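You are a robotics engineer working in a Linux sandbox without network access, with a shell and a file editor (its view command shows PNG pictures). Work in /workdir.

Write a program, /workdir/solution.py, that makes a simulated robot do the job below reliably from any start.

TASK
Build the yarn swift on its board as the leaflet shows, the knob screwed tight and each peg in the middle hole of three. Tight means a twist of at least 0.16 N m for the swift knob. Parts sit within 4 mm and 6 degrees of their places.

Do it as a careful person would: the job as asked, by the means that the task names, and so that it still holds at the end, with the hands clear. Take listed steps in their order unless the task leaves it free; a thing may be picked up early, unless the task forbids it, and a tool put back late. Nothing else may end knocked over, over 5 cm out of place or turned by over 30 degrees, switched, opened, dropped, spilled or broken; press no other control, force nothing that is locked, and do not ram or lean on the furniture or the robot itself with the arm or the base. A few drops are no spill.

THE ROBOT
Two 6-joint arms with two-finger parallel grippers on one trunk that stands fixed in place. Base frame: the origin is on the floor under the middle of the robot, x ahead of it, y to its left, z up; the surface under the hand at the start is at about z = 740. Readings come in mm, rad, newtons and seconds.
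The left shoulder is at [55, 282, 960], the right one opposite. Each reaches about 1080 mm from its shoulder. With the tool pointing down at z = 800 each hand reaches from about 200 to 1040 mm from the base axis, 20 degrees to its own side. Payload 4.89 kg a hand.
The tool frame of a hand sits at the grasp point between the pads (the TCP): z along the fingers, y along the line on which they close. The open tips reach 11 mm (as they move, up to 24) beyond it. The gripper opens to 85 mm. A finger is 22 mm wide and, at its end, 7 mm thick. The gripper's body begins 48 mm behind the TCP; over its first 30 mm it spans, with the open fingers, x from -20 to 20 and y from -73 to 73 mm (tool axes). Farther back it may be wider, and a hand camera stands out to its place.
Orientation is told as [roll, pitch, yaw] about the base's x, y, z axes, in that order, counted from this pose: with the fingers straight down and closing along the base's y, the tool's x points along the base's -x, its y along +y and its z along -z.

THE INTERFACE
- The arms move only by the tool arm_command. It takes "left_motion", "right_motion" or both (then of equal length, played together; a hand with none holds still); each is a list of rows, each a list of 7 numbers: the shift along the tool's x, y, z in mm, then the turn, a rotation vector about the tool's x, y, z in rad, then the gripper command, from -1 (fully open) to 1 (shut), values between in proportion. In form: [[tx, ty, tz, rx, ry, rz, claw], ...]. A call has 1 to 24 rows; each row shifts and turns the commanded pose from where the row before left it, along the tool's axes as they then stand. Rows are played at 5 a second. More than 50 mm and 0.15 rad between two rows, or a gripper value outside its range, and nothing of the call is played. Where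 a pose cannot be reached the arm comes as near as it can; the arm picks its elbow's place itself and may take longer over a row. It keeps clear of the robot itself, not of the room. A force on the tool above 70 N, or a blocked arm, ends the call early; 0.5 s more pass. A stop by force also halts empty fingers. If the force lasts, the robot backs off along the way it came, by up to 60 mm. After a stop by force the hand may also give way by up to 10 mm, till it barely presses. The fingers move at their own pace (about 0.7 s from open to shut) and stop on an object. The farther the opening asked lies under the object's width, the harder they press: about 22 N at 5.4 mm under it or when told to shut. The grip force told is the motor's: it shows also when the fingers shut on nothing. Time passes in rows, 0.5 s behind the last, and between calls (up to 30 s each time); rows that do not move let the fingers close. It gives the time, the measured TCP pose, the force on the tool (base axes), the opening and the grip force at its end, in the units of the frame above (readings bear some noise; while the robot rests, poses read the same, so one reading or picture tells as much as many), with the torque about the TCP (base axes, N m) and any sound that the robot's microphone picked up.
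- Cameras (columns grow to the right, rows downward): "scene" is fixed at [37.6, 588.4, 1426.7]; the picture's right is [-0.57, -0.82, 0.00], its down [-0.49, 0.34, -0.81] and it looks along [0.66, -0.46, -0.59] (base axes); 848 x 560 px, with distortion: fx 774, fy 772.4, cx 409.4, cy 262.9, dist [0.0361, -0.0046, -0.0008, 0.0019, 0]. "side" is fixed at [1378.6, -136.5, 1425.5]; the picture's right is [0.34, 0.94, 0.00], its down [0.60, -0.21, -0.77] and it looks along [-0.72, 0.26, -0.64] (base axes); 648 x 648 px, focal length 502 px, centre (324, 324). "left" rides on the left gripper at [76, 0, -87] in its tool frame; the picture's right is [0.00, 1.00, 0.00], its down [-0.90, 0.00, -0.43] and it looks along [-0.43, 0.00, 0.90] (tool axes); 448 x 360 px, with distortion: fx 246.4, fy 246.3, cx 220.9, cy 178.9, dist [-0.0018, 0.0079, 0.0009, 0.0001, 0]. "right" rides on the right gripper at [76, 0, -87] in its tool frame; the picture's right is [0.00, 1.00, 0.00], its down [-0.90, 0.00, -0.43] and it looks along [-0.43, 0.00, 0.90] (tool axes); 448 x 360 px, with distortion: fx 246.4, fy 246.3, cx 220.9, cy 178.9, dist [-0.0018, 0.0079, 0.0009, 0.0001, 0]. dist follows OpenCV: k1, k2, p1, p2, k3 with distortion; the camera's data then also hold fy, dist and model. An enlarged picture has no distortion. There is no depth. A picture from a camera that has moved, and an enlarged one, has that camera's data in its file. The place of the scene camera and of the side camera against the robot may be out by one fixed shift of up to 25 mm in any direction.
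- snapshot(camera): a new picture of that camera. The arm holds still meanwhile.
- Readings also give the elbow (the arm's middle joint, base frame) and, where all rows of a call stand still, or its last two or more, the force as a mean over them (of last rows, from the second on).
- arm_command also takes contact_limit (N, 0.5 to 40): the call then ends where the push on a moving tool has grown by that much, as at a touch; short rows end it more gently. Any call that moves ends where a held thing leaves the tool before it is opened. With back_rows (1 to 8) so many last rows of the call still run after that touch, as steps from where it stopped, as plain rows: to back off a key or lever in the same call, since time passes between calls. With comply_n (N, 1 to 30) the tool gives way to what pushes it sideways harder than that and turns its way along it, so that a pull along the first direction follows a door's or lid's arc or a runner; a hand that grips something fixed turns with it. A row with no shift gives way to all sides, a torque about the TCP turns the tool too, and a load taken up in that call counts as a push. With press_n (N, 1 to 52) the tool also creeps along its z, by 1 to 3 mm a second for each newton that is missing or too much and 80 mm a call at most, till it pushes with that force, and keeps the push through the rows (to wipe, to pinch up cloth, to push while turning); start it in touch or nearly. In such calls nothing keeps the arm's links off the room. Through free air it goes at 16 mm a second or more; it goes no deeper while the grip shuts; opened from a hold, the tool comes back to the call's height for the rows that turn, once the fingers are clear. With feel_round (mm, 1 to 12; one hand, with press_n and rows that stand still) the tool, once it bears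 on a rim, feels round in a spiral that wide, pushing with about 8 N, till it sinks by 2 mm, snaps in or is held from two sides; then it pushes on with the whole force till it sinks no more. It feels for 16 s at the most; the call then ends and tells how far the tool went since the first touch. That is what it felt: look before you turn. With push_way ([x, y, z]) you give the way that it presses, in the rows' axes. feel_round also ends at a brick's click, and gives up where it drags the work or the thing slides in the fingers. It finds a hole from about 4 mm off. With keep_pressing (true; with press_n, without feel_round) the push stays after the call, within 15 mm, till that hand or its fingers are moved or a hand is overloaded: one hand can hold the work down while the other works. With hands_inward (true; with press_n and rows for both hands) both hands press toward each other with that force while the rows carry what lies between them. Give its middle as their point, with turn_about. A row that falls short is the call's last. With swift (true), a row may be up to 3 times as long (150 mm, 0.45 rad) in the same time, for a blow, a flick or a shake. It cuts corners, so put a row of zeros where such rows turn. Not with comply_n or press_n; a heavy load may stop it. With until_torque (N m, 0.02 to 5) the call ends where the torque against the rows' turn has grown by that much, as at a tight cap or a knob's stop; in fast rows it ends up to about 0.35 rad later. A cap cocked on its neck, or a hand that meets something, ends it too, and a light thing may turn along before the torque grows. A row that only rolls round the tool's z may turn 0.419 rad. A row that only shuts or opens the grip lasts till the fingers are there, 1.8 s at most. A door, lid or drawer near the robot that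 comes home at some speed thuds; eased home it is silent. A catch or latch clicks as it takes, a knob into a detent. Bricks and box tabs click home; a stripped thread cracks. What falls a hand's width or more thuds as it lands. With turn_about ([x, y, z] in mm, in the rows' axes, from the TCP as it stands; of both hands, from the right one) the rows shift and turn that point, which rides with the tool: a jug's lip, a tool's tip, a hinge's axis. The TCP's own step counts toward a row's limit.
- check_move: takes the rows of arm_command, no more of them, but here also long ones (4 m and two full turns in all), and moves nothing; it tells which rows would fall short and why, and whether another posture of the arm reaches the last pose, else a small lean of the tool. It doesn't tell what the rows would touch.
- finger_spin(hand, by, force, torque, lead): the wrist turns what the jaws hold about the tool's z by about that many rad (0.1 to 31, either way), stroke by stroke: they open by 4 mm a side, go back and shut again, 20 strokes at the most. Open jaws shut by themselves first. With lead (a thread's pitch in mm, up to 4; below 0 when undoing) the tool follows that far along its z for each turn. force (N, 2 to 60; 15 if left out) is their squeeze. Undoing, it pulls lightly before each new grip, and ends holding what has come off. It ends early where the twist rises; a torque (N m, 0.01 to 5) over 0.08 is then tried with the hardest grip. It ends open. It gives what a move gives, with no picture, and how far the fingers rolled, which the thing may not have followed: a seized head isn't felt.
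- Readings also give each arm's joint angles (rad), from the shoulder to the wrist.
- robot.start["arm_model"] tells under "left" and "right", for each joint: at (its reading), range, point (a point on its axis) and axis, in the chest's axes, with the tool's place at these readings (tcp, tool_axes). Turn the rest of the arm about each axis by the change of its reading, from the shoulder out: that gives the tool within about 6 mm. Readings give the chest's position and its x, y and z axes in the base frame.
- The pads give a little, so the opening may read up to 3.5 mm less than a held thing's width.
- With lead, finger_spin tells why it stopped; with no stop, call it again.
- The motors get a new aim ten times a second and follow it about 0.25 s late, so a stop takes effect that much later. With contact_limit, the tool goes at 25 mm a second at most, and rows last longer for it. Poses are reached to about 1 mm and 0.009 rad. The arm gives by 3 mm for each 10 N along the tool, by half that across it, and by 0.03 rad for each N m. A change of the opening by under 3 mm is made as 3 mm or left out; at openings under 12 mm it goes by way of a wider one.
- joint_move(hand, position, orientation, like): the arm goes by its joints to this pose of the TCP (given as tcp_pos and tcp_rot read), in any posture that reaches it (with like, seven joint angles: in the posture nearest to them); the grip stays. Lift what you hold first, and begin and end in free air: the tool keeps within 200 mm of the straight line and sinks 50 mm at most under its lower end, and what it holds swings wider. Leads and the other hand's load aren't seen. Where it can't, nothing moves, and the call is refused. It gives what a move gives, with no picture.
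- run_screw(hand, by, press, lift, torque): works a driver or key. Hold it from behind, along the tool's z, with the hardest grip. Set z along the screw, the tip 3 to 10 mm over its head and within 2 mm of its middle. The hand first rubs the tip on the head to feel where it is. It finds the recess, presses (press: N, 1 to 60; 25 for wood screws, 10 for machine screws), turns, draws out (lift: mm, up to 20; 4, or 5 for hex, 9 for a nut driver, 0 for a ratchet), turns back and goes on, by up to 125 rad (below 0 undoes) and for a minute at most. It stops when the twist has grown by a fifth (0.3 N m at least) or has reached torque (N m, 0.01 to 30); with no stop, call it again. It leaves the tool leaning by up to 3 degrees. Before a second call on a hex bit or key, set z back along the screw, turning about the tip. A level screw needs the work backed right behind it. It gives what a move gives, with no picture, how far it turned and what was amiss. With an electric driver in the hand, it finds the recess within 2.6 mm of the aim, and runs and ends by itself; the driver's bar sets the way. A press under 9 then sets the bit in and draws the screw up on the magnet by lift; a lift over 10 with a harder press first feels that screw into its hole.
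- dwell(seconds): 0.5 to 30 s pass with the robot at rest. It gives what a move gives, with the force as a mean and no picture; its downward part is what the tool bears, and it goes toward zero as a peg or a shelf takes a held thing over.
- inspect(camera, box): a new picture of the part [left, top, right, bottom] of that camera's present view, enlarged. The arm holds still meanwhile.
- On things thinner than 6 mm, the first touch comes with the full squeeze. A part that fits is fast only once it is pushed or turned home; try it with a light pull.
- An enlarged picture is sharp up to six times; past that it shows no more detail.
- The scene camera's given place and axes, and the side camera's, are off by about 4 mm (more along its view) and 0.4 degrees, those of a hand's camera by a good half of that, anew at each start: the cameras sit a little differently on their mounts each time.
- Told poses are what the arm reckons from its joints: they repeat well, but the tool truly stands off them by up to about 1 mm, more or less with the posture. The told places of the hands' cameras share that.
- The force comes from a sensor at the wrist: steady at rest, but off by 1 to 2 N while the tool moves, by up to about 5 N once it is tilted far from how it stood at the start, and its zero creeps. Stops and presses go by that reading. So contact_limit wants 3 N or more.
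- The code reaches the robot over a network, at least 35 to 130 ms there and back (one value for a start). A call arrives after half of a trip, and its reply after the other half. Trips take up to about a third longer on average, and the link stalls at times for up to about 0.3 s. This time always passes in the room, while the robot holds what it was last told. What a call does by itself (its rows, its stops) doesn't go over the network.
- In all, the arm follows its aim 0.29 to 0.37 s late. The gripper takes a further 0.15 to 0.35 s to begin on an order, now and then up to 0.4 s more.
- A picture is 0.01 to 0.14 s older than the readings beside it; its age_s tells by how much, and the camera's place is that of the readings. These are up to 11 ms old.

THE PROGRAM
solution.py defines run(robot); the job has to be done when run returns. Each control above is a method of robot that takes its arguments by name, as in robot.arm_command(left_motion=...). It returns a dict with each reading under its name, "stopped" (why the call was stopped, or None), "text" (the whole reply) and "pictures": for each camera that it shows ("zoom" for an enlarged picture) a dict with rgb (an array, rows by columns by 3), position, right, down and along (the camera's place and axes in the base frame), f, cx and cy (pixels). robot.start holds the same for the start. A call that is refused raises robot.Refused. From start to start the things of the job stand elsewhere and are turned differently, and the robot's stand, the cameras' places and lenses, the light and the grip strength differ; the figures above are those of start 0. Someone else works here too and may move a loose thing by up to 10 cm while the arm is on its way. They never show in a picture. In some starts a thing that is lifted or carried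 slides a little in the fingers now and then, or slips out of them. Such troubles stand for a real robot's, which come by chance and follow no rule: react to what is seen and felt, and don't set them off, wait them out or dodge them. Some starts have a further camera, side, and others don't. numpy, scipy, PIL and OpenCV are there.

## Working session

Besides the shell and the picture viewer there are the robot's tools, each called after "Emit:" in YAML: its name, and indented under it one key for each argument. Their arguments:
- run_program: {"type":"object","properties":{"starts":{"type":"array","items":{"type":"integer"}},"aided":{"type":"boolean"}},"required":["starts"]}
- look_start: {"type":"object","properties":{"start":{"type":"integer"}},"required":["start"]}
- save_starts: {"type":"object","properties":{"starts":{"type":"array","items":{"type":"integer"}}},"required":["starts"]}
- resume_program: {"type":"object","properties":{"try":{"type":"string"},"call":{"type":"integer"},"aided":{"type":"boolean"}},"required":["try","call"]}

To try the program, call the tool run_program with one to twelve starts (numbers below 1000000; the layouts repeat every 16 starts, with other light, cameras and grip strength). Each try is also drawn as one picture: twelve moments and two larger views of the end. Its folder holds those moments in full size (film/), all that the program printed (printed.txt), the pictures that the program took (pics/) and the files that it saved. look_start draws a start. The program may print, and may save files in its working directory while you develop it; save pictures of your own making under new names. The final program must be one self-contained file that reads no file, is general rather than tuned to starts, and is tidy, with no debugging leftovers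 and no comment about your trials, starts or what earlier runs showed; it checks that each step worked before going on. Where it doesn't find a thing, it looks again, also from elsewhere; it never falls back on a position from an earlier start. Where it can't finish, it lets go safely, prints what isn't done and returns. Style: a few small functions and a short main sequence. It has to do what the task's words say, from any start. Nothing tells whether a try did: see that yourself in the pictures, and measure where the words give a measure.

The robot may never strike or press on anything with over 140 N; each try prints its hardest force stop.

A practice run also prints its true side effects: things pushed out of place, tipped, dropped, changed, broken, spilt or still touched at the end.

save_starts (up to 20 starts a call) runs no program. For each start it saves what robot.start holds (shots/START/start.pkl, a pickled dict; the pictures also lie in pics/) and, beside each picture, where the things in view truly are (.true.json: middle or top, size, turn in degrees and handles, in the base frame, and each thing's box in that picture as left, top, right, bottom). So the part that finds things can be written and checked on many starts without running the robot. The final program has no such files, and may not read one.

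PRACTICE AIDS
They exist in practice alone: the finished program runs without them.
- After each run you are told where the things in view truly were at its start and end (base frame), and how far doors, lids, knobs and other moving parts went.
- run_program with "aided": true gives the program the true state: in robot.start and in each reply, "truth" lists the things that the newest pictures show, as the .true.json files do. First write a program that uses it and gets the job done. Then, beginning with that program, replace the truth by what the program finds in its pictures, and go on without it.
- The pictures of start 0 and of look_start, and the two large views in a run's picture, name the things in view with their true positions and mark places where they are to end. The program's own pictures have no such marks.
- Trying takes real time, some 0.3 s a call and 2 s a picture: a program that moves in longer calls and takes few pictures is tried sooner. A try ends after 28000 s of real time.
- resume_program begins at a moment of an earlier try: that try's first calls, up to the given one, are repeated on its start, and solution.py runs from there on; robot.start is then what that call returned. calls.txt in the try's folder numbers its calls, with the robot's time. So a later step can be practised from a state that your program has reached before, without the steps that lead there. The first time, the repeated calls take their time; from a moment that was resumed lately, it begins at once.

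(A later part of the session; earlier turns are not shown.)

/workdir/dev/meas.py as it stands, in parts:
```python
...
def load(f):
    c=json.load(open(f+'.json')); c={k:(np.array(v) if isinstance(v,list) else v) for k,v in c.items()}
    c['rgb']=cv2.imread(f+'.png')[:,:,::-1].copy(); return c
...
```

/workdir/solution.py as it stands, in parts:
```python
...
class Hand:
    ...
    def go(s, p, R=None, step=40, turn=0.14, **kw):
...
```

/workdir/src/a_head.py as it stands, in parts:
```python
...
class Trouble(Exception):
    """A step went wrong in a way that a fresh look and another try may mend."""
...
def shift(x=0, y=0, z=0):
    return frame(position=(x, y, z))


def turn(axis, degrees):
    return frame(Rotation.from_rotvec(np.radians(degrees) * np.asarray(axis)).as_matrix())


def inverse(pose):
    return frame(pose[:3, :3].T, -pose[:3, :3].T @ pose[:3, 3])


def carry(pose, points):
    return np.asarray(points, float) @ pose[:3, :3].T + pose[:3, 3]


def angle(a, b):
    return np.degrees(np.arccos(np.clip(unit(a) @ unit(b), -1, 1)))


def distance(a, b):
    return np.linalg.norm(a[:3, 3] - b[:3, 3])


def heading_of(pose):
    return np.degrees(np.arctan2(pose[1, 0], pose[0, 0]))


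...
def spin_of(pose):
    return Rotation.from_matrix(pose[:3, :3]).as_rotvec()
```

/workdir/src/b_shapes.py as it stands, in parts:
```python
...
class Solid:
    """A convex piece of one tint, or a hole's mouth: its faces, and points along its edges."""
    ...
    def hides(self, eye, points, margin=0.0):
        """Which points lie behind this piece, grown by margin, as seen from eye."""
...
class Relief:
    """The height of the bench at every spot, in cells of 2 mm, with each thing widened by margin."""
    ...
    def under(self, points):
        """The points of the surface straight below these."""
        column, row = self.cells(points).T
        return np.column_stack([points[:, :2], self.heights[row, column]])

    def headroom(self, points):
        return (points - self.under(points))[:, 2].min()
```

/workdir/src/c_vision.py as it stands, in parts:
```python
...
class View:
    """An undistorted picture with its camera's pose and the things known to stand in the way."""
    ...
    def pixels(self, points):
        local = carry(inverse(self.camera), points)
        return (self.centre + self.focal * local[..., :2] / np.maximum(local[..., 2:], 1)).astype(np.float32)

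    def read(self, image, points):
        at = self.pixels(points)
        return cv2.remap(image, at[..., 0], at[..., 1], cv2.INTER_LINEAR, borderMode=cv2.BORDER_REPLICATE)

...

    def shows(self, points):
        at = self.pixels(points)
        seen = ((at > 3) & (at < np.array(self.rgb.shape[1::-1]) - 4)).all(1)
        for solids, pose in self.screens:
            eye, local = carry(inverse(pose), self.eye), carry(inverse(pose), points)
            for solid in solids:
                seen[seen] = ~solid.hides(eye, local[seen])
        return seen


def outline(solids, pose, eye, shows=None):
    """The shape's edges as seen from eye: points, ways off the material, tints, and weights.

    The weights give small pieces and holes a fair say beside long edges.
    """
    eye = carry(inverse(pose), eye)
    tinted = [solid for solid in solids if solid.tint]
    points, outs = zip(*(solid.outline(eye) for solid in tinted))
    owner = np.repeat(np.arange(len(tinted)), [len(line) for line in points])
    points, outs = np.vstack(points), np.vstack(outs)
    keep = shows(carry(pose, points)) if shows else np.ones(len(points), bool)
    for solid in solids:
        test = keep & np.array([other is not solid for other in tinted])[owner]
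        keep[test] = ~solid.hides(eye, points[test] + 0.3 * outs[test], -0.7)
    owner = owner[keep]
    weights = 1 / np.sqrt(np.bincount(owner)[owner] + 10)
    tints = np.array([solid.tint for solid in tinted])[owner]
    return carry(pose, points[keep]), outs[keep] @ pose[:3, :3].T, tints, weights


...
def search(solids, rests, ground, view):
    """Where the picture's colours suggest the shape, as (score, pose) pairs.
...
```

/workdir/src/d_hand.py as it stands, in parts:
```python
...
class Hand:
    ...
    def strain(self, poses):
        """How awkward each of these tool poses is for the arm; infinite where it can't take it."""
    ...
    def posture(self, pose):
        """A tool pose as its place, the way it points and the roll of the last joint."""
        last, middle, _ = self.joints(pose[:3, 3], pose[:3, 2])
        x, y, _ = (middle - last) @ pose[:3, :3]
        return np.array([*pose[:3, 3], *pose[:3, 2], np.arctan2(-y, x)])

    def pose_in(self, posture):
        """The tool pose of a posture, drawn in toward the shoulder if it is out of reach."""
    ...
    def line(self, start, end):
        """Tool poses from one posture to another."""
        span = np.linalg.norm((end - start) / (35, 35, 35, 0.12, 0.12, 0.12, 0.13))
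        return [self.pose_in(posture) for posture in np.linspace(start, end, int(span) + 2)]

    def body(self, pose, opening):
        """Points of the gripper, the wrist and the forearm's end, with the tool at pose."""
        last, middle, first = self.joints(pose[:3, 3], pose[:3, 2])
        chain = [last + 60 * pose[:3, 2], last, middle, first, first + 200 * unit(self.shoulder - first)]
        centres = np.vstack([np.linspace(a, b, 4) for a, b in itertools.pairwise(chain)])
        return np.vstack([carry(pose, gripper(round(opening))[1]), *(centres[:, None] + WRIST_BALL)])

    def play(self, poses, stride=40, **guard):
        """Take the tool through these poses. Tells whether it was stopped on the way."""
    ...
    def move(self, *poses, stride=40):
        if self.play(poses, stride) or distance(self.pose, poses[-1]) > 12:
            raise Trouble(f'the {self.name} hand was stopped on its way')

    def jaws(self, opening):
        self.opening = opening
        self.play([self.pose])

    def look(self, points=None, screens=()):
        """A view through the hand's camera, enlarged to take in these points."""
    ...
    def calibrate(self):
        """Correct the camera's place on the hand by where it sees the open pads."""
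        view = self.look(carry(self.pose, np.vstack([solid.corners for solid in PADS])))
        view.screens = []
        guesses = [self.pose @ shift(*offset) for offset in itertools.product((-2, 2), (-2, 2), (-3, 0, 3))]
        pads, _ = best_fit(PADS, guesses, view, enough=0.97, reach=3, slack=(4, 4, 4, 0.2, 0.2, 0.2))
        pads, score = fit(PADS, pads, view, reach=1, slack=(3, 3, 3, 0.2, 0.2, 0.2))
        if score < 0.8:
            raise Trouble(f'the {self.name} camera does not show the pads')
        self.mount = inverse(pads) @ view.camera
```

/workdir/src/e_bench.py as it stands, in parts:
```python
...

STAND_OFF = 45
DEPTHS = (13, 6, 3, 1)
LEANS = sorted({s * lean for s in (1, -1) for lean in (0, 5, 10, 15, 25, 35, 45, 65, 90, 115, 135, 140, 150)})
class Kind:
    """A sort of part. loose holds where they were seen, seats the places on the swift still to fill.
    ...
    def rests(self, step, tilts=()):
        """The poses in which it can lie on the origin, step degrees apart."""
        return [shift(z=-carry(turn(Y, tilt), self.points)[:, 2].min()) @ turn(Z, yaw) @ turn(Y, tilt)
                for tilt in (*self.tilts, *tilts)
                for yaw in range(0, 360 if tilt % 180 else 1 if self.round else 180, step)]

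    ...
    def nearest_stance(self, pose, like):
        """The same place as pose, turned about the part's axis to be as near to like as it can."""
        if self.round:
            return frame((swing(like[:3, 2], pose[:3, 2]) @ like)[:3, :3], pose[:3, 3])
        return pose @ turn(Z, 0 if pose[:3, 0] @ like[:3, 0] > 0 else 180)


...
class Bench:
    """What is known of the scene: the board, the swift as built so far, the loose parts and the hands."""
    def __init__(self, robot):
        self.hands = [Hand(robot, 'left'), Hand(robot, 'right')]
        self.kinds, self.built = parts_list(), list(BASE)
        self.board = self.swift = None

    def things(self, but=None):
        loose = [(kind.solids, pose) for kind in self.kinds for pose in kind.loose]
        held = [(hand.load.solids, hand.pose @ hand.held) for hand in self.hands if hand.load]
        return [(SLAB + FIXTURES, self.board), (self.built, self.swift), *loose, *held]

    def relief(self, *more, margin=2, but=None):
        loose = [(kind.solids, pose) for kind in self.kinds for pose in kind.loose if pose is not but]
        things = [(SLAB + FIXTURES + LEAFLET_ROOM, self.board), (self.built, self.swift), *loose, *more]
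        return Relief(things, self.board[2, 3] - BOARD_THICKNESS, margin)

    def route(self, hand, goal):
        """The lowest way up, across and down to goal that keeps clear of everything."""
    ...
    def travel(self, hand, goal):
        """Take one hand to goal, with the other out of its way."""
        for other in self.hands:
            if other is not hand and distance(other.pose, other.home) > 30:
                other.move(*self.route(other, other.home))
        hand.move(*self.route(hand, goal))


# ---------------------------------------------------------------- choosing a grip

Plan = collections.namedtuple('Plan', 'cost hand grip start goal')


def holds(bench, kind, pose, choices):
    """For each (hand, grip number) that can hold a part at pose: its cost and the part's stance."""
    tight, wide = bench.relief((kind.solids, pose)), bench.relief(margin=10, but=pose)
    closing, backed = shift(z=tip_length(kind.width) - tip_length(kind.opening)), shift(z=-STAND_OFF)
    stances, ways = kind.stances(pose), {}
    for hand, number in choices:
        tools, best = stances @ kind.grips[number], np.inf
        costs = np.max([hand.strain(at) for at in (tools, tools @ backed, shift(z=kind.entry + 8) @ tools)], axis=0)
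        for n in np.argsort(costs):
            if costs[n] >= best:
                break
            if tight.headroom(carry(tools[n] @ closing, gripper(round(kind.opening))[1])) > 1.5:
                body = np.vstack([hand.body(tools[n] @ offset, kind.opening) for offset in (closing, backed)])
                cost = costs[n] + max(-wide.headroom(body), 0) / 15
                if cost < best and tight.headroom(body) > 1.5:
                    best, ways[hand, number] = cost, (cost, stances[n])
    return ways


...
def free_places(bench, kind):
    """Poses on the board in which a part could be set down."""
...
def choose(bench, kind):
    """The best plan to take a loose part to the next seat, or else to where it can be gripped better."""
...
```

```bash
cd /workdir; python - <<'E'
s=open('src/c_vision.py').read()
s=s.replace('''    def shows(self, points):
        at = self.pixels(points)
        seen = ((at > 3) & (at < np.array(self.rgb.shape[1::-1]) - 4)).all(1)
        for solids, pose in self.screens:
            eye, local = carry(inverse(pose), self.eye), carry(inverse(pose), points)
            for solid in solids:
                seen[seen] = ~solid.hides(eye, local[seen])
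        return seen


def outline(solids, pose, eye, shows=None):''','''    def shows(self, points, shape=None):
        """Which of these points of a shape are in the picture and not behind another thing."""
        at = self.pixels(points)
        seen = ((at > 3) & (at < np.array(self.rgb.shape[1::-1]) - 4)).all(1)
        for solids, pose in self.screens:
            eye, local = carry(inverse(pose), self.eye), carry(inverse(pose), points)
            for solid in solids if solids is not shape else []:
                seen[seen] = ~solid.hides(eye, local[seen])
        return seen


def outline(solids, pose, eye, shows=None):''')
s=s.replace("keep = shows(carry(pose, points)) if shows","keep = shows(carry(pose, points), solids) if shows")
open('src/c_vision.py','w').write(s)
s=open('src/e_bench.py').read()
s=s.replace('''        self.board = self.swift = None

    def things(self, but=None):
        loose = [(kind.solids, pose) for kind in self.kinds for pose in kind.loose]
        held = [(hand.load.solids, hand.pose @ hand.held) for hand in self.hands if hand.load]
        return [(SLAB + FIXTURES, self.board), (self.built, self.swift), *loose, *held]
''','''        self.board = self.swift = WORK_AREA
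        self.viewpoints = itertools.cycle(VIEWPOINTS)

    def screens(self):
        """What may hide a part from a camera."""
        held = [(hand.load.solids, hand.pose @ hand.held) for hand in self.hands if hand.load]
        return [(FIXTURES, self.board), (self.built, self.swift), *held]

    def empty_seats(self):
        return [kind for kind in self.kinds for _ in kind.seats]
''')
s=s.replace("STAND_OFF = 45\n","""WORK_AREA = shift(800, 0, 750)
VIEWPOINTS = [(x, y * s, z, yaw * s) for x, y, z, yaw in
              ((-175, 190, 440, 0), (-60, 260, 340, -70), (-110, 70, 300, 25)) for s in (1, -1)]
STAND_OFF = 45
HOVER = 14
""")
s=s.replace('''        costs = np.max([hand.strain(at) for at in (tools, tools @ backed, shift(z=kind.entry + 8) @ tools)], axis=0)
''','''        costs = effort(hand, tools, kind)
''')
s=s.replace('''def holds(''','''def effort(hand, tools, kind):
    """The strain of gripping at each tool pose, with the way in and the way out."""
    ways = tools, tools @ shift(z=-STAND_OFF), shift(z=kind.entry + HOVER) @ tools
    return np.max([hand.strain(poses) for poses in ways], axis=0)


def holds(''')
s=s.replace('''        hand.move(*self.route(hand, goal))
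''','''        hand.move(*self.route(hand, goal))

    def next_viewpoint(self):
        """Take a hand to the next of the places from which the board is surveyed."""
        x, y, z, yaw = next(self.viewpoints)
        hand = self.hands[y < 0]
        self.travel(hand, hand.pose_in(hand.posture(self.board @ shift(x, y, z) @ turn(Z, yaw) @ turn(Y, 170))))
        return hand
''')
open('src/e_bench.py','w').write(s)
E
cat > src/f_find.py <<'E'

# ---------------------------------------------------------------- finding things

def grid(xs, ys, step):
    return np.mgrid[slice(*xs, step), slice(*ys, step), 0:1].reshape(3, -1).T


def nudged(pose, *steps):
    """The pose itself, and then the same shifted by each step to all four sides."""
    return [pose] + [shift(*step * way) @ pose for step in steps for way in (X, Y, -X, -Y)]


def levelled(pose, height):
    return shift(*pose[:2, 3], height) @ turn(Z, heading_of(pose))


def calibrate(bench):
    """Measure where each camera sits on its hand; elsewhere, if the pads don't show from here."""
    for _ in VIEWPOINTS:
        if all(hand.mount is not hand.told_mount or hand.calibrate() for hand in bench.hands):
            return
        bench.next_viewpoint()
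    raise Trouble('a camera does not show its pads')


def find_board(bench):
    """Find the base among the board's fixtures, from afar and then from close by."""
    shape, hand = BASE + FIXTURES, bench.next_viewpoint()
    view = hand.look()
    results = search(shape, [turn(Z, yaw) for yaw in range(-30, 31, 5)],
                     carry(WORK_AREA, grid((-300, 300), (-350, 350), 4)), view)
    guesses = [pose for _, pose in sorted(results, key=lambda result: -result[0])[:6]]
    board, score = best_fit(shape, guesses, view, reach=12, slack=(15, 15, 10, 0.3, 0.3, 5))
    if score < 0.6:
        raise Trouble('the board is not seen')
    bench.board = bench.swift = levelled(board, board[2, 3])
    hand = bench.hands[int(board[1, 3] < 0)]
    bench.travel(hand, hand.pose_in(hand.posture(bench.board @ shift(-30, 0, 135) @ turn(Y, 180))))
    base, score = fit(shape, bench.board, hand.look(), reach=8, slack=(6, 6, 6, 0.3, 0.3, 0.3))
    if score < 0.6:
        raise Trouble('the base is not between its stops')
    bench.board = bench.swift = levelled(base, base[2, 3])


def sight_swift(bench, view, spread):
    """Bring the swift's pose up to date; its cross may have spun by spread either way."""
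    level = levelled(bench.swift, bench.board[2, 3])
    guesses = [level @ turn(Z, yaw) for yaw in sorted(range(-spread, spread + 1, 3), key=abs)]
    pose, score = best_fit(bench.built, guesses, view, enough=0.8, reach=4, slack=(1, 1, 0.7, 0.7, 0.7, 3))
    if score < 0.55:
        raise Trouble('the swift does not look as it should')
    bench.swift = pose


def sight(bench, hand, kind, pose):
    """Where a part that should be at pose truly is, seen from close by."""
    view = hand.look(carry(pose, kind.points), bench.screens())
    pose, score = best_fit(kind.solids, nudged(pose, 6), view, enough=0.8, reach=5, slack=(5, 5, 1, 2, 2, 3))
    if score < 0.55:
        raise Trouble(f'the {kind.name} is not where it should be')
    return pose


def spot(bench, hand, view, kind, found):
    """Add to found the parts of this kind that the view shows, each made sure of by a closer picture."""
    ground = Relief([(SLAB + BASE[:1], bench.board)], bench.board[2, 3] - BOARD_THICKNESS, 0).under(
        carry(bench.board, grid((-300, 340), (-500, 500), 3)))
    results = sorted(search(kind.solids, kind.rests(24 if kind.round else 3), ground, view), key=lambda r: -r[0])
    hints = [pose for score, pose in results if score > 0.15]
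    if kind is bench.empty_seats()[0]:
        hints.insert(0, bench.swift @ kind.seats[0])
    tried = list(found)
    for hint in hints:
        if len(found) == len(kind.seats) or len(tried) > len(found) + 3:
            break
        if all(distance(hint, pose) > 2 * kind.width for pose in tried):
            guesses = [pose for pose in hints if distance(hint, pose) < 2 * kind.width][:18]
            close = hand.look(np.vstack([carry(pose, kind.points) for pose in guesses]), bench.screens())
            pose, score = best_fit(kind.solids, guesses, close, enough=0.97, reach=7, slack=(8, 8, 1, 5, 5, 5))
            seen, whole = (len(outline(kind.solids, pose, close.eye, shows)[0]) for shows in (close.shows, None))
            tried.append(hint)
            if score > 0.7 and seen > whole / 2 and all(distance(pose, other) > 12 for other in found):
                found.append(pose)


def survey(bench):
    """Look from one place after another till every part that is still loose has been seen."""
    found = {kind: [] for kind in bench.empty_seats()}
    for _ in VIEWPOINTS:
        hand = bench.next_viewpoint()
        view = hand.look(None, bench.screens())
        if not bench.kinds[1].seats:
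            sight_swift(bench, view, 90)
            view.screens[1:] = bench.screens()
        for kind, poses in found.items():
            if len(poses) < len(kind.seats):
                spot(bench, hand, view, kind, poses)
        if all(len(poses) == len(kind.seats) for kind, poses in found.items()):
            break
    for kind, poses in found.items():
        kind.loose = poses
E
cat > src/g_steps.py <<'E'

# ---------------------------------------------------------------- handling parts

PRESS = 6
SNUG, TIGHT, AIM_TWIST = 0.1, 0.24, 0.33


def swivel(pose, centre, degrees):
    """Poses that take the tool round an upright axis."""
    return [shift(*centre) @ turn(Z, part) @ shift(*-centre) @ pose
            for part in np.linspace(0, degrees, int(abs(degrees) / 8.2) + 2)[1:]]


def squeeze(hand, kind):
    hand.jaws(0)
    if abs(hand.width - kind.width) > 3:
        hand.jaws(kind.opening)
        raise Trouble(f'the jaws missed the {kind.name}')


def release(hand, opening):
    hand.jaws(opening)
    hand.load = None
    hand.glide(hand.pose @ shift(z=-STAND_OFF))


def reach(bench, hand, kind, stance, grip):
    """Look at a part from just behind the grip, and bring the open jaws round it. Gives its pose."""
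    hand.jaws(kind.opening)
    bench.travel(hand, stance @ grip @ shift(z=-STAND_OFF))
    stance = sight(bench, hand, kind, stance)
    hand.glide(stance @ grip @ shift(z=-STAND_OFF + 15))
    if hand.play([stance @ grip], stride=5, contact_limit=6):
        if distance(hand.pose, stance @ grip) > 3:
            raise Trouble(f'the fingers met something on their way to the {kind.name}')
        hand.move(shift(z=1.5) @ hand.pose)
    return stance


def take(bench, kind, plan):
    hand = plan.hand
    stance = reach(bench, hand, kind, plan.start, plan.grip)
    squeeze(hand, kind)
    kind.loose = [pose for pose in kind.loose if distance(pose, plan.start) > 1]
    hand.load, hand.held = kind, inverse(plan.grip)
    hand.held[[0, 2], 3] = (inverse(hand.pose) @ stance)[[0, 2], 3]
    hand.move(shift(z=kind.entry + HOVER) @ hand.pose, stride=12)


def sight_load(hand, view):
    """Bring the held part's pose in the fingers up to date."""
    held, kind = hand.pose @ hand.held, hand.load
    guesses = [shift(z=-slide) @ hand.pose @ turn(Y, pitch) @ hand.held
               for slide in (0, 5, 10) for pitch in (0, 6, -6, 14, -14)]
    held, score = best_fit(kind.solids, guesses, view, enough=0.75, reach=3, slack=(2, 0.3, 2, 0.5, 2, 0.5),
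                           axes=hand.pose[:3, :3])
    if score < 0.5:
        raise Trouble(f'the {kind.name} is not seen in the fingers')
    hand.held = inverse(hand.pose) @ held


def aim(bench, hand):
    """Look at the held part and the swift. Gives the tool pose that puts the one in its seat on the other."""
    kind = hand.load
    seat = (bench.swift @ kind.seats[0])[:3, 3]
    around = carry(bench.swift, np.vstack([solid.points for solid in bench.built]))
    around = around[np.linalg.norm(around - seat, axis=1) < 90]
    view = hand.look(np.vstack([around, carry(hand.pose @ hand.held, kind.points)]), bench.screens())
    sight_load(hand, view)
    view.screens[1:] = bench.screens()
    sight_swift(bench, view, 12)
    seat = levelled(bench.swift @ kind.seats[0], (bench.swift @ kind.seats[0])[2, 3])
    return kind.nearest_stance(seat, hand.pose @ hand.held) @ inverse(hand.held)


def insert(bench, hand):
    """Line the held part up just over its seat, lower it, and see that it went in."""
    kind = hand.load
    for _ in range(5):
        over = shift(z=kind.entry + 3) @ aim(bench, hand)
        foot = carry(hand.held, kind.points[:, 2].min() * Z)
        gap = carry(over, foot) - carry(hand.pose, foot)
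        if np.degrees(np.linalg.norm(spin_of(inverse(hand.pose) @ over))) > 0.7:
            hand.move(over, stride=8)
        elif np.linalg.norm(gap * (1, 1, 0.2)) > 0.35:
            hand.move(shift(*gap) @ hand.pose, stride=8)
        else:
            break
    hand.play([shift(z=over[2, 3] - hand.pose[2, 3] - kind.entry - 2.7) @ hand.pose], stride=2, contact_limit=7)
    if distance(hand.pose, aim(bench, hand)) > max(kind.entry / 2, 2.5):
        raise Trouble(f'the {kind.name} did not go in')


def put(bench, hand, goal):
    """Take the held part to its seat, put it in and let go."""
    kind = hand.load
    hover = shift(z=kind.entry + HOVER) @ goal @ inverse(hand.held)
    bench.travel(hand, hover)
    for tries_left in (3, 2, 1, 0):
        try:
            insert(bench, hand)
            break
        except Trouble:
            if not tries_left or not hand.holding():
                raise
            hand.move(shift(z=hover[2, 3] - hand.pose[2, 3]) @ hand.pose, stride=8)
    release(hand, kind.opening)
    kind.loose.append(sight(bench, hand, kind, bench.swift @ kind.seats[0]))


def set_down(bench, hand, goal):
    """Lower the held part to a free place till it touches, and let go."""
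    kind = hand.load
    bench.travel(hand, shift(z=HOVER) @ goal @ inverse(hand.held))
    hand.play([shift(z=-HOVER - 1) @ hand.pose], stride=2, contact_limit=4)
    release(hand, kind.opening)
    kind.loose.append(goal)


def best_stroke(bench, kind, pose):
    """The hand, grip and first stance from which the knob can be turned farthest, and how far that is."""
    stances = np.array([pose @ turn(Z, -spin) for spin in range(0, 720, 6)])
    relief, strokes = bench.relief(), []
    for hand, grip in itertools.product(bench.hands, kind.grips[::len(DEPTHS)]):
        lean = angle(grip[:3, 2], -Z)
        if lean < 30:
            free = [cost < np.inf and relief.headroom(hand.body(tool, kind.opening)) > 2
                    for tool, cost in zip(stances @ grip, effort(hand, stances @ grip, kind))]
            runs = [list(run) for clear, run in itertools.groupby(range(len(free)), free.__getitem__) if clear]
            strokes += [(6 * len(run) - 4 * lean, hand, grip, stances[run[0]], 6 * len(run) - 6)
                        for run in runs if len(run) > 10]
    if not strokes:
        raise Trouble('no hand can turn the knob')
    return max(strokes, key=lambda stroke: stroke[0])[1:]


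def turn_knob(hand, centre, span):
    """One stroke, pressing the base to the board. Gives the twist at its end."""
    hand.move(shift(z=-PRESS) @ hand.pose, stride=3)
    slack = hand.twist
    if hand.play(swivel(hand.pose, centre, 21 - span), until_torque=SNUG):
        hand.move(shift(z=-PRESS) @ hand.pose, stride=3)
    for _ in range(7):
        if not 0.7 * SNUG < hand.twist - slack < AIM_TWIST:
            break
        hand.move(*swivel(hand.pose, centre, -3))
    twist = hand.twist - slack
    hand.move(shift(z=PRESS - 1) @ hand.pose, stride=3)
    return twist


def tighten(bench, kind):
    """Screw the knob down till it is tight. Gives its pose."""
    hand, grip, stance, span = best_stroke(bench, kind, bench.swift @ KNOB_HOME)
    rise = kind.loose[0][2, 3] - stance[2, 3]
    knob = reach(bench, hand, kind, shift(z=rise) @ stance, stance_free(grip, rise))
    start, centre = hand.pose, knob[:3, 3]
    for _ in range(int(3600 / (span - 21))):
        squeeze(hand, kind)
        twist = turn_knob(hand, centre, span)
        if twist > TIGHT:
            release(hand, kind.opening)
            return sight(bench, hand, kind, bench.swift @ KNOB_HOME)
        hand.jaws(kind.opening)
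        hand.glide(start)
    raise Trouble('the knob does not get tight')


def is_seated(bench, kind, pose):
    seat = bench.swift @ kind.seats[0]
    x, y, z = pose[:3, 3] - seat[:3, 3]
    sunk = seat[2, 3] - (bench.swift @ KNOB_HOME)[2, 3] if kind.solids is KNOB else 0
    return np.hypot(x, y) < 5 and -4 - sunk < z < 4 and angle(pose[:3, 2], Z) < 8


def install(bench, kind):
    """Get one part of this kind into the next empty seat, by way of the board if it lies awkwardly."""
    for _ in range(4):
        if not kind.loose:
            raise Trouble(f'no {kind.name} is seen')
        for pose in kind.loose:
            if is_seated(bench, kind, pose):
                return bench.build_in(kind, tighten(bench, kind) if kind.solids is KNOB else pose)
        plan = choose(bench, kind)
        take(bench, kind, plan)
        if is_seated(bench, kind, plan.goal):
            put(bench, plan.hand, plan.goal)
        else:
            set_down(bench, plan.hand, plan.goal)
            survey(bench)
    raise Trouble(f'the {kind.name} is not in its place')


def square_up(bench):
    """Turn the finished cross back square to the board, if it has spun."""
    cross = Kind('cross', bench.built, [], 0, 28, [(80, 0, 41), (-80, 0, 41)])
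    for _ in range(8):
        hand = bench.next_viewpoint()
        sight_swift(bench, hand.look(carry(bench.swift, cross.points), bench.screens()), 90)
        skew = (heading_of(bench.swift) - heading_of(bench.board) + 90) % 180 - 90
        if abs(skew) < 1.3:
            return
        ways = holds(bench, cross, bench.swift, itertools.product(bench.hands, range(len(cross.grips))))
        if not ways:
            break
        (hand, number), (_, stance) = min(ways.items(), key=lambda way: way[1][0] + cross.weakness[way[0][1]])
        stance = reach(bench, hand, cross, stance, cross.grips[number])
        squeeze(hand, cross)
        hand.move(*swivel(hand.pose, stance[:3, 3], -np.clip(skew, -20, 20)), stride=3)
        bench.swift = bench.swift @ turn(Z, -np.clip(skew, -20, 20))
        release(hand, cross.opening)
    raise Trouble('the cross is not square to the board')


# ---------------------------------------------------------------- the job

def free_hands(bench):
    """Set down what a hand still holds, and draw both back."""
    for hand in bench.hands:
        if hand.load and hand.holding():
            kind, held = hand.load, hand.pose @ hand.held
            hand.glide(shift(z=kind.entry + HOVER) @ hand.pose)
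            places = [stance for place in free_places(bench, kind) for stance in kind.stances(place)]
            costs = effort(hand, np.array(places) @ inverse(hand.held), kind)
            set_down(bench, hand, places[costs.argmin()])
        elif distance(hand.pose, hand.home) > 30:
            release(hand, max(hand.opening, hand.width + 16 * (hand.opening == 0)))


def persist(bench, step, *args):
    """Do a step; after a mishap free the hands, look round afresh and try again."""
    for attempt in range(8):
        try:
            if attempt:
                free_hands(bench)
                if args:
                    survey(bench)
            return step(bench, *args)
        except (Trouble, bench.hands[0].robot.Refused) as trouble:
            print(f'Mishap: {trouble}.')
    raise Trouble('too many mishaps')


def run(robot):
    bench = Bench(robot)
    try:
        for step in (calibrate, find_board, survey):
            persist(bench, step)
        for kind in bench.empty_seats():
            persist(bench, install, kind)
        persist(bench, square_up)
        print('The yarn swift is built.')
    except Trouble:
        print('Not done:', ', '.join(kind.name for kind in bench.empty_seats()) or 'squaring the cross')
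        free_hands(bench)
    for hand in bench.hands:
        bench.travel(hand, hand.home)
E
python - <<'E'
s=open('/workdir/src/g_steps.py').read()
s=s.replace("stance_free(grip, rise)","shift(z=-rise) @ grip")
open('/workdir/src/g_steps.py','w').write(s)
s=open('/workdir/src/d_hand.py').read()
s=s.replace('''    def jaws(self, opening):
        self.opening = opening
        self.play([self.pose])
''','''    def glide(self, goal):
        self.move(*self.line(self.posture(self.pose), self.posture(goal))[1:])

    def jaws(self, opening):
        self.opening = opening
        self.play([self.pose])

    def holding(self):
        self.play([self.pose])
        return self.load is not None and self.width > self.load.width / 2
''')
s=s.replace('''        if score < 0.8:
            raise Trouble(f'the {self.name} camera does not show the pads')
        self.mount = inverse(pads) @ view.camera
''','''        if score > 0.85:
            self.mount = inverse(pads) @ view.camera
        return score > 0.85
''')
s=s.replace('"""Correct the camera\'s place on the hand by where it sees the open pads."""','"""Correct the camera\'s place on the hand by where it sees the open pads. Tells if it saw them."""')
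open('/workdir/src/d_hand.py','w').write(s)
s=open('/workdir/src/e_bench.py').read()
s=s.replace('''    def relief(self''','''    def build_in(self, kind, pose):
        """Count the part at pose as a piece of the swift from now on."""
        seat = kind.seats.pop(0)
        kind.loose = [other for other in kind.loose if distance(other, pose) > 20]
        if not kind.round:
            self.swift = self.swift @ turn(Z, (heading_of(pose) - heading_of(self.swift @ seat) + 90) % 180 - 90)
        seat = KNOB_HOME if kind.solids is KNOB else seat
        self.built += [Solid(carry(seat, solid.corners), solid.tint, solid.hollow) for solid in kind.solids]

    def relief(self''',1)
s=s.replace("STAND_OFF = 45\n","KNOB_HOME = shift(z=67)\nSTAND_OFF = 45\n")
open('/workdir/src/e_bench.py','w').write(s)
E
cat > dev/wrap.py <<'E'

# ======== development wrapper ========
import time as _time, traceback as _tb, pickle as _pk, sys as _sys
np.set_printoptions(precision=2, suppress=True, linewidth=200)
_L = open('log.txt', 'w', buffering=1); _S = dict(n=0, clock=0, truth=[], fits=[], depth=0)
def _log(*a): print('%6.1f' % _S['clock'], *a, file=_L)
def _ps(T): return '%s tilt %.1f hd %.1f' % (np.round(T[:3, 3], 1), angle(T[:3, 2], Z), heading_of(T))
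def _name(solids):
    for k, v in dict(washer=WASHER, pale=PALE_ARM, dark=DARK_ARM, knob=KNOB, peg=PEG, pads=PADS).items():
        if v is solids: return k
    return 'base'
class _Robot:
    def __init__(s, r): s.r = r; s.start = r.start; s.Refused = r.Refused
    def __getattr__(s, name):
        def call(**kw):
            r = getattr(s.r, name)(**kw)
            _S['clock'] = r.get('clock', _S['clock'])
            if 'truth' in r and r['truth']: _S['truth'] = r['truth']
            if name == 'inspect': _S['n'] += 1
            if name == 'arm_command':
                h = [k for k in kw if k.endswith('motion')][0]; rows = kw[h]; h = h[:-7]
                _log('   cmd', h[0], len(rows), {k: v for k, v in kw.items() if 'motion' not in k} or '', r[h + '_tcp_pos'], 'w', r[h + '_gripper_width'], 'f', r[h + '_wrist_force'], 'mz', r[h + '_moment'][2], 'q4 %.2f q7 %.2f' % (r[h + '_joint angles'][3], r[h + '_joint angles'][6]), r['stopped'] or '',
                     [l[:150] for l in r['text'].split('\n') if l.strip() and not l.startswith(('left_', 'right_', 'clock', 'chest', 'stopped'))] or '')
            return r
        return call
_fit, _best = fit, best_fit
def _note(solids, guess, view, res, how):
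    pose, score = res; nm = _name(solids)
    if pose is None: return
    tr = [t for t in _S['truth'] if nm in t['name'] and 'centre' in t]; err = ''
    if tr:
        c = pose[:3, 3] + (31.5 * Z if nm == 'base' else 0)
        t = min(tr, key=lambda t: np.linalg.norm(np.array(t['centre']) - c)); err = 'err %s true tilt %s yaw %s' % (np.round(c - t['centre'], 1), t.get('tilt'), t.get('yaw'))
        if nm == 'base': err += ' pale %s' % [(t['yaw'], t['tilt']) for t in _S['truth'] if 'pale' in t['name']]
    _log('  fit#%d %s %.2f' % (_S['n'], nm, score), _ps(pose), 'moved', np.round(pose[:3, 3] - guess[:3, 3], 1), err)
    _S['fits'].append(dict(n=_S['n'], name=nm, pose=pose, guess=guess, score=score, how=how, camera=view.camera, f=view.focal, c=view.centre, caller=_sys._getframe(2).f_code.co_name,
        solids=[(s.corners, s.tint, s.hollow) for s in solids] if nm == 'base' else None, truth=tr,
        screens=[('self' if so is solids else [(s.corners, s.tint, s.hollow) for s in so], p) for so, p in view.screens]))
    _S.setdefault('pics', {})[_S['n']] = view.raw
_vi = View.__init__
def _vinit(s, picture, *a): _vi(s, picture, *a); s.raw = picture['rgb']
View.__init__ = _vinit
def fit(solids, pose, view, **how):
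    res = _fit(solids, pose, view, **how)
    if not _S['depth']: _note(solids, pose, view, res, how)
    return res
def best_fit(solids, guesses, view, **how):
    _S['depth'] += 1
    try: res = _best(solids, guesses, view, **how)
    finally: _S['depth'] -= 1
    if len(guesses): _note(solids, guesses[0], view, res, how)
    return res
def _trace(name):
    f = globals()[name]
    def g(*a, **k):
        _log('>', name, *[x.name for x in a if hasattr(x, 'name')])
        try: r = f(*a, **k)
        except Trouble as e: _log('!', name, e); raise
        if name == 'choose': _log('  plan', r.hand.name, 'cost %.1f' % r.cost, 'inlean %.0f' % np.degrees(np.arctan2(-r.grip[0, 2], -r.grip[2, 2])), 'grip', np.round(r.grip[:3, 3], 1), 'from', _ps(r.start), 'to', _ps(r.goal))
        if name == 'turn_knob': _log('  twist %.2f' % r)
        if name == 'best_stroke': _log('  stroke', r[0].name, 'lean %.0f' % angle(r[1][:3, 2], -Z), r[3])
        return r
    globals()[name] = g
for _n in 'calibrate find_board survey choose take put insert set_down best_stroke turn_knob tighten install square_up free_hands release'.split(): _trace(_n)
_run = run
def run(robot):
    t = _time.time()
    try: _run(_Robot(robot))
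    except Exception: _log(_tb.format_exc()); print(_tb.format_exc()[-700:])
    print('clock %.0f real %.0f pics %d' % (_S['clock'], _time.time() - t, _S['n']))
    _pk.dump((_S['fits'], _S.get('pics', {})), open('fits.pkl', 'wb'))
E
cat > mk.sh <<'E'
#!/bin/bash
cd /workdir; { for f in src/[a-y]_*.py; do cat $f; echo; done; } | python -c "
import sys,re; s=sys.stdin.read(); s=re.sub(r'\n{4,}','\n\n\n',s); s=re.sub(r'\n+(# -{20})',r'\n\n\n\1',s); sys.stdout.write(s.rstrip()+'\n')" > final.py
if [ "$1" = final ]; then cp final.py solution.py; else cat final.py dev/wrap.py $2 > solution.py; fi
python -m py_compile solution.py && wc -l final.py
E
chmod +x mk.sh; ./mk.sh; python -m pyflakes final.py 2>/dev/null
```

```text
1040 final.py
```

Emit:
run_program:
  starts: [13]
  aided: true

```text
start 13: the program ran to its end; ended at 509 s after 264 calls; force stops 0; side effects: none; picture: runs/010_start13/film.png
truly, at the start (base frame, mm): bearing washer middle [724.0, 94.0, 757.0], turned -38.0 degrees; pale swift arm middle [585.0, -40.0, 761.0], turned -90.0 degrees; dark swift arm middle [525.0, -40.0, 761.0], turned -90.0 degrees; swift peg middle [635.0, 230.0, 797.0], turned -90.0 degrees; swift peg middle [705.0, 230.0, 797.0], turned -90.0 degrees; swift peg middle [635.0, -310.0, 797.0], turned -90.0 degrees; swift peg middle [705.0, -310.0, 797.0], turned -90.0 degrees; swift knob middle [807.0, -180.0, 768.0], turned -34.0 degrees; swift board middle [655.0, -40.0, 755.0], turned -90.0 degrees; swift base middle [705.0, -40.0, 783.0], turned -90.0 degrees; orange t-shirt middle [631.0, 578.0, 772.0], its own corners (two of the hem, then the upper outer ends) [[636.0, 499.0, 741.0], [627.0, 571.0, 741.0], [729.0, 627.0, 741.0],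 [554.0, 523.0, 741.0]], the middle of its top edge [653.0, 662.0, 745.0], 20% lying open; leaflet middle [1029.0, 217.0, 873.0], turned -103.0 degrees
truly, at the end (base frame, mm): bearing washer middle [705.0, -42.0, 779.0], turned -110.0 degrees; pale swift arm middle [705.0, -41.0, 793.0], turned -91.0 degrees; dark swift arm middle [705.0, -41.0, 793.0], turned 179.0 degrees; swift peg middle [707.0, 109.0, 829.0], turned -101.0 degrees; swift peg middle [555.0, -40.0, 829.0], turned -109.0 degrees; swift peg middle [855.0, -43.0, 829.0], turned -49.0 degrees; swift peg middle [703.0, -191.0, 829.0], turned -63.0 degrees; swift knob middle [705.0, -41.0, 819.0], turned -53.0 degrees; orange t-shirt middle [631.0, 578.0, 772.0], its own corners (two of the hem, then the upper outer ends) [[636.0, 499.0, 741.0], [627.0, 571.0, 741.0], [729.0, 627.0, 741.0], [554.0, 523.0, 741.0]], the middle of its top edge [653.0, 662.0, 745.0], 20% lying open
The yarn swift is built.
clock 509 real 688 pics 74
```

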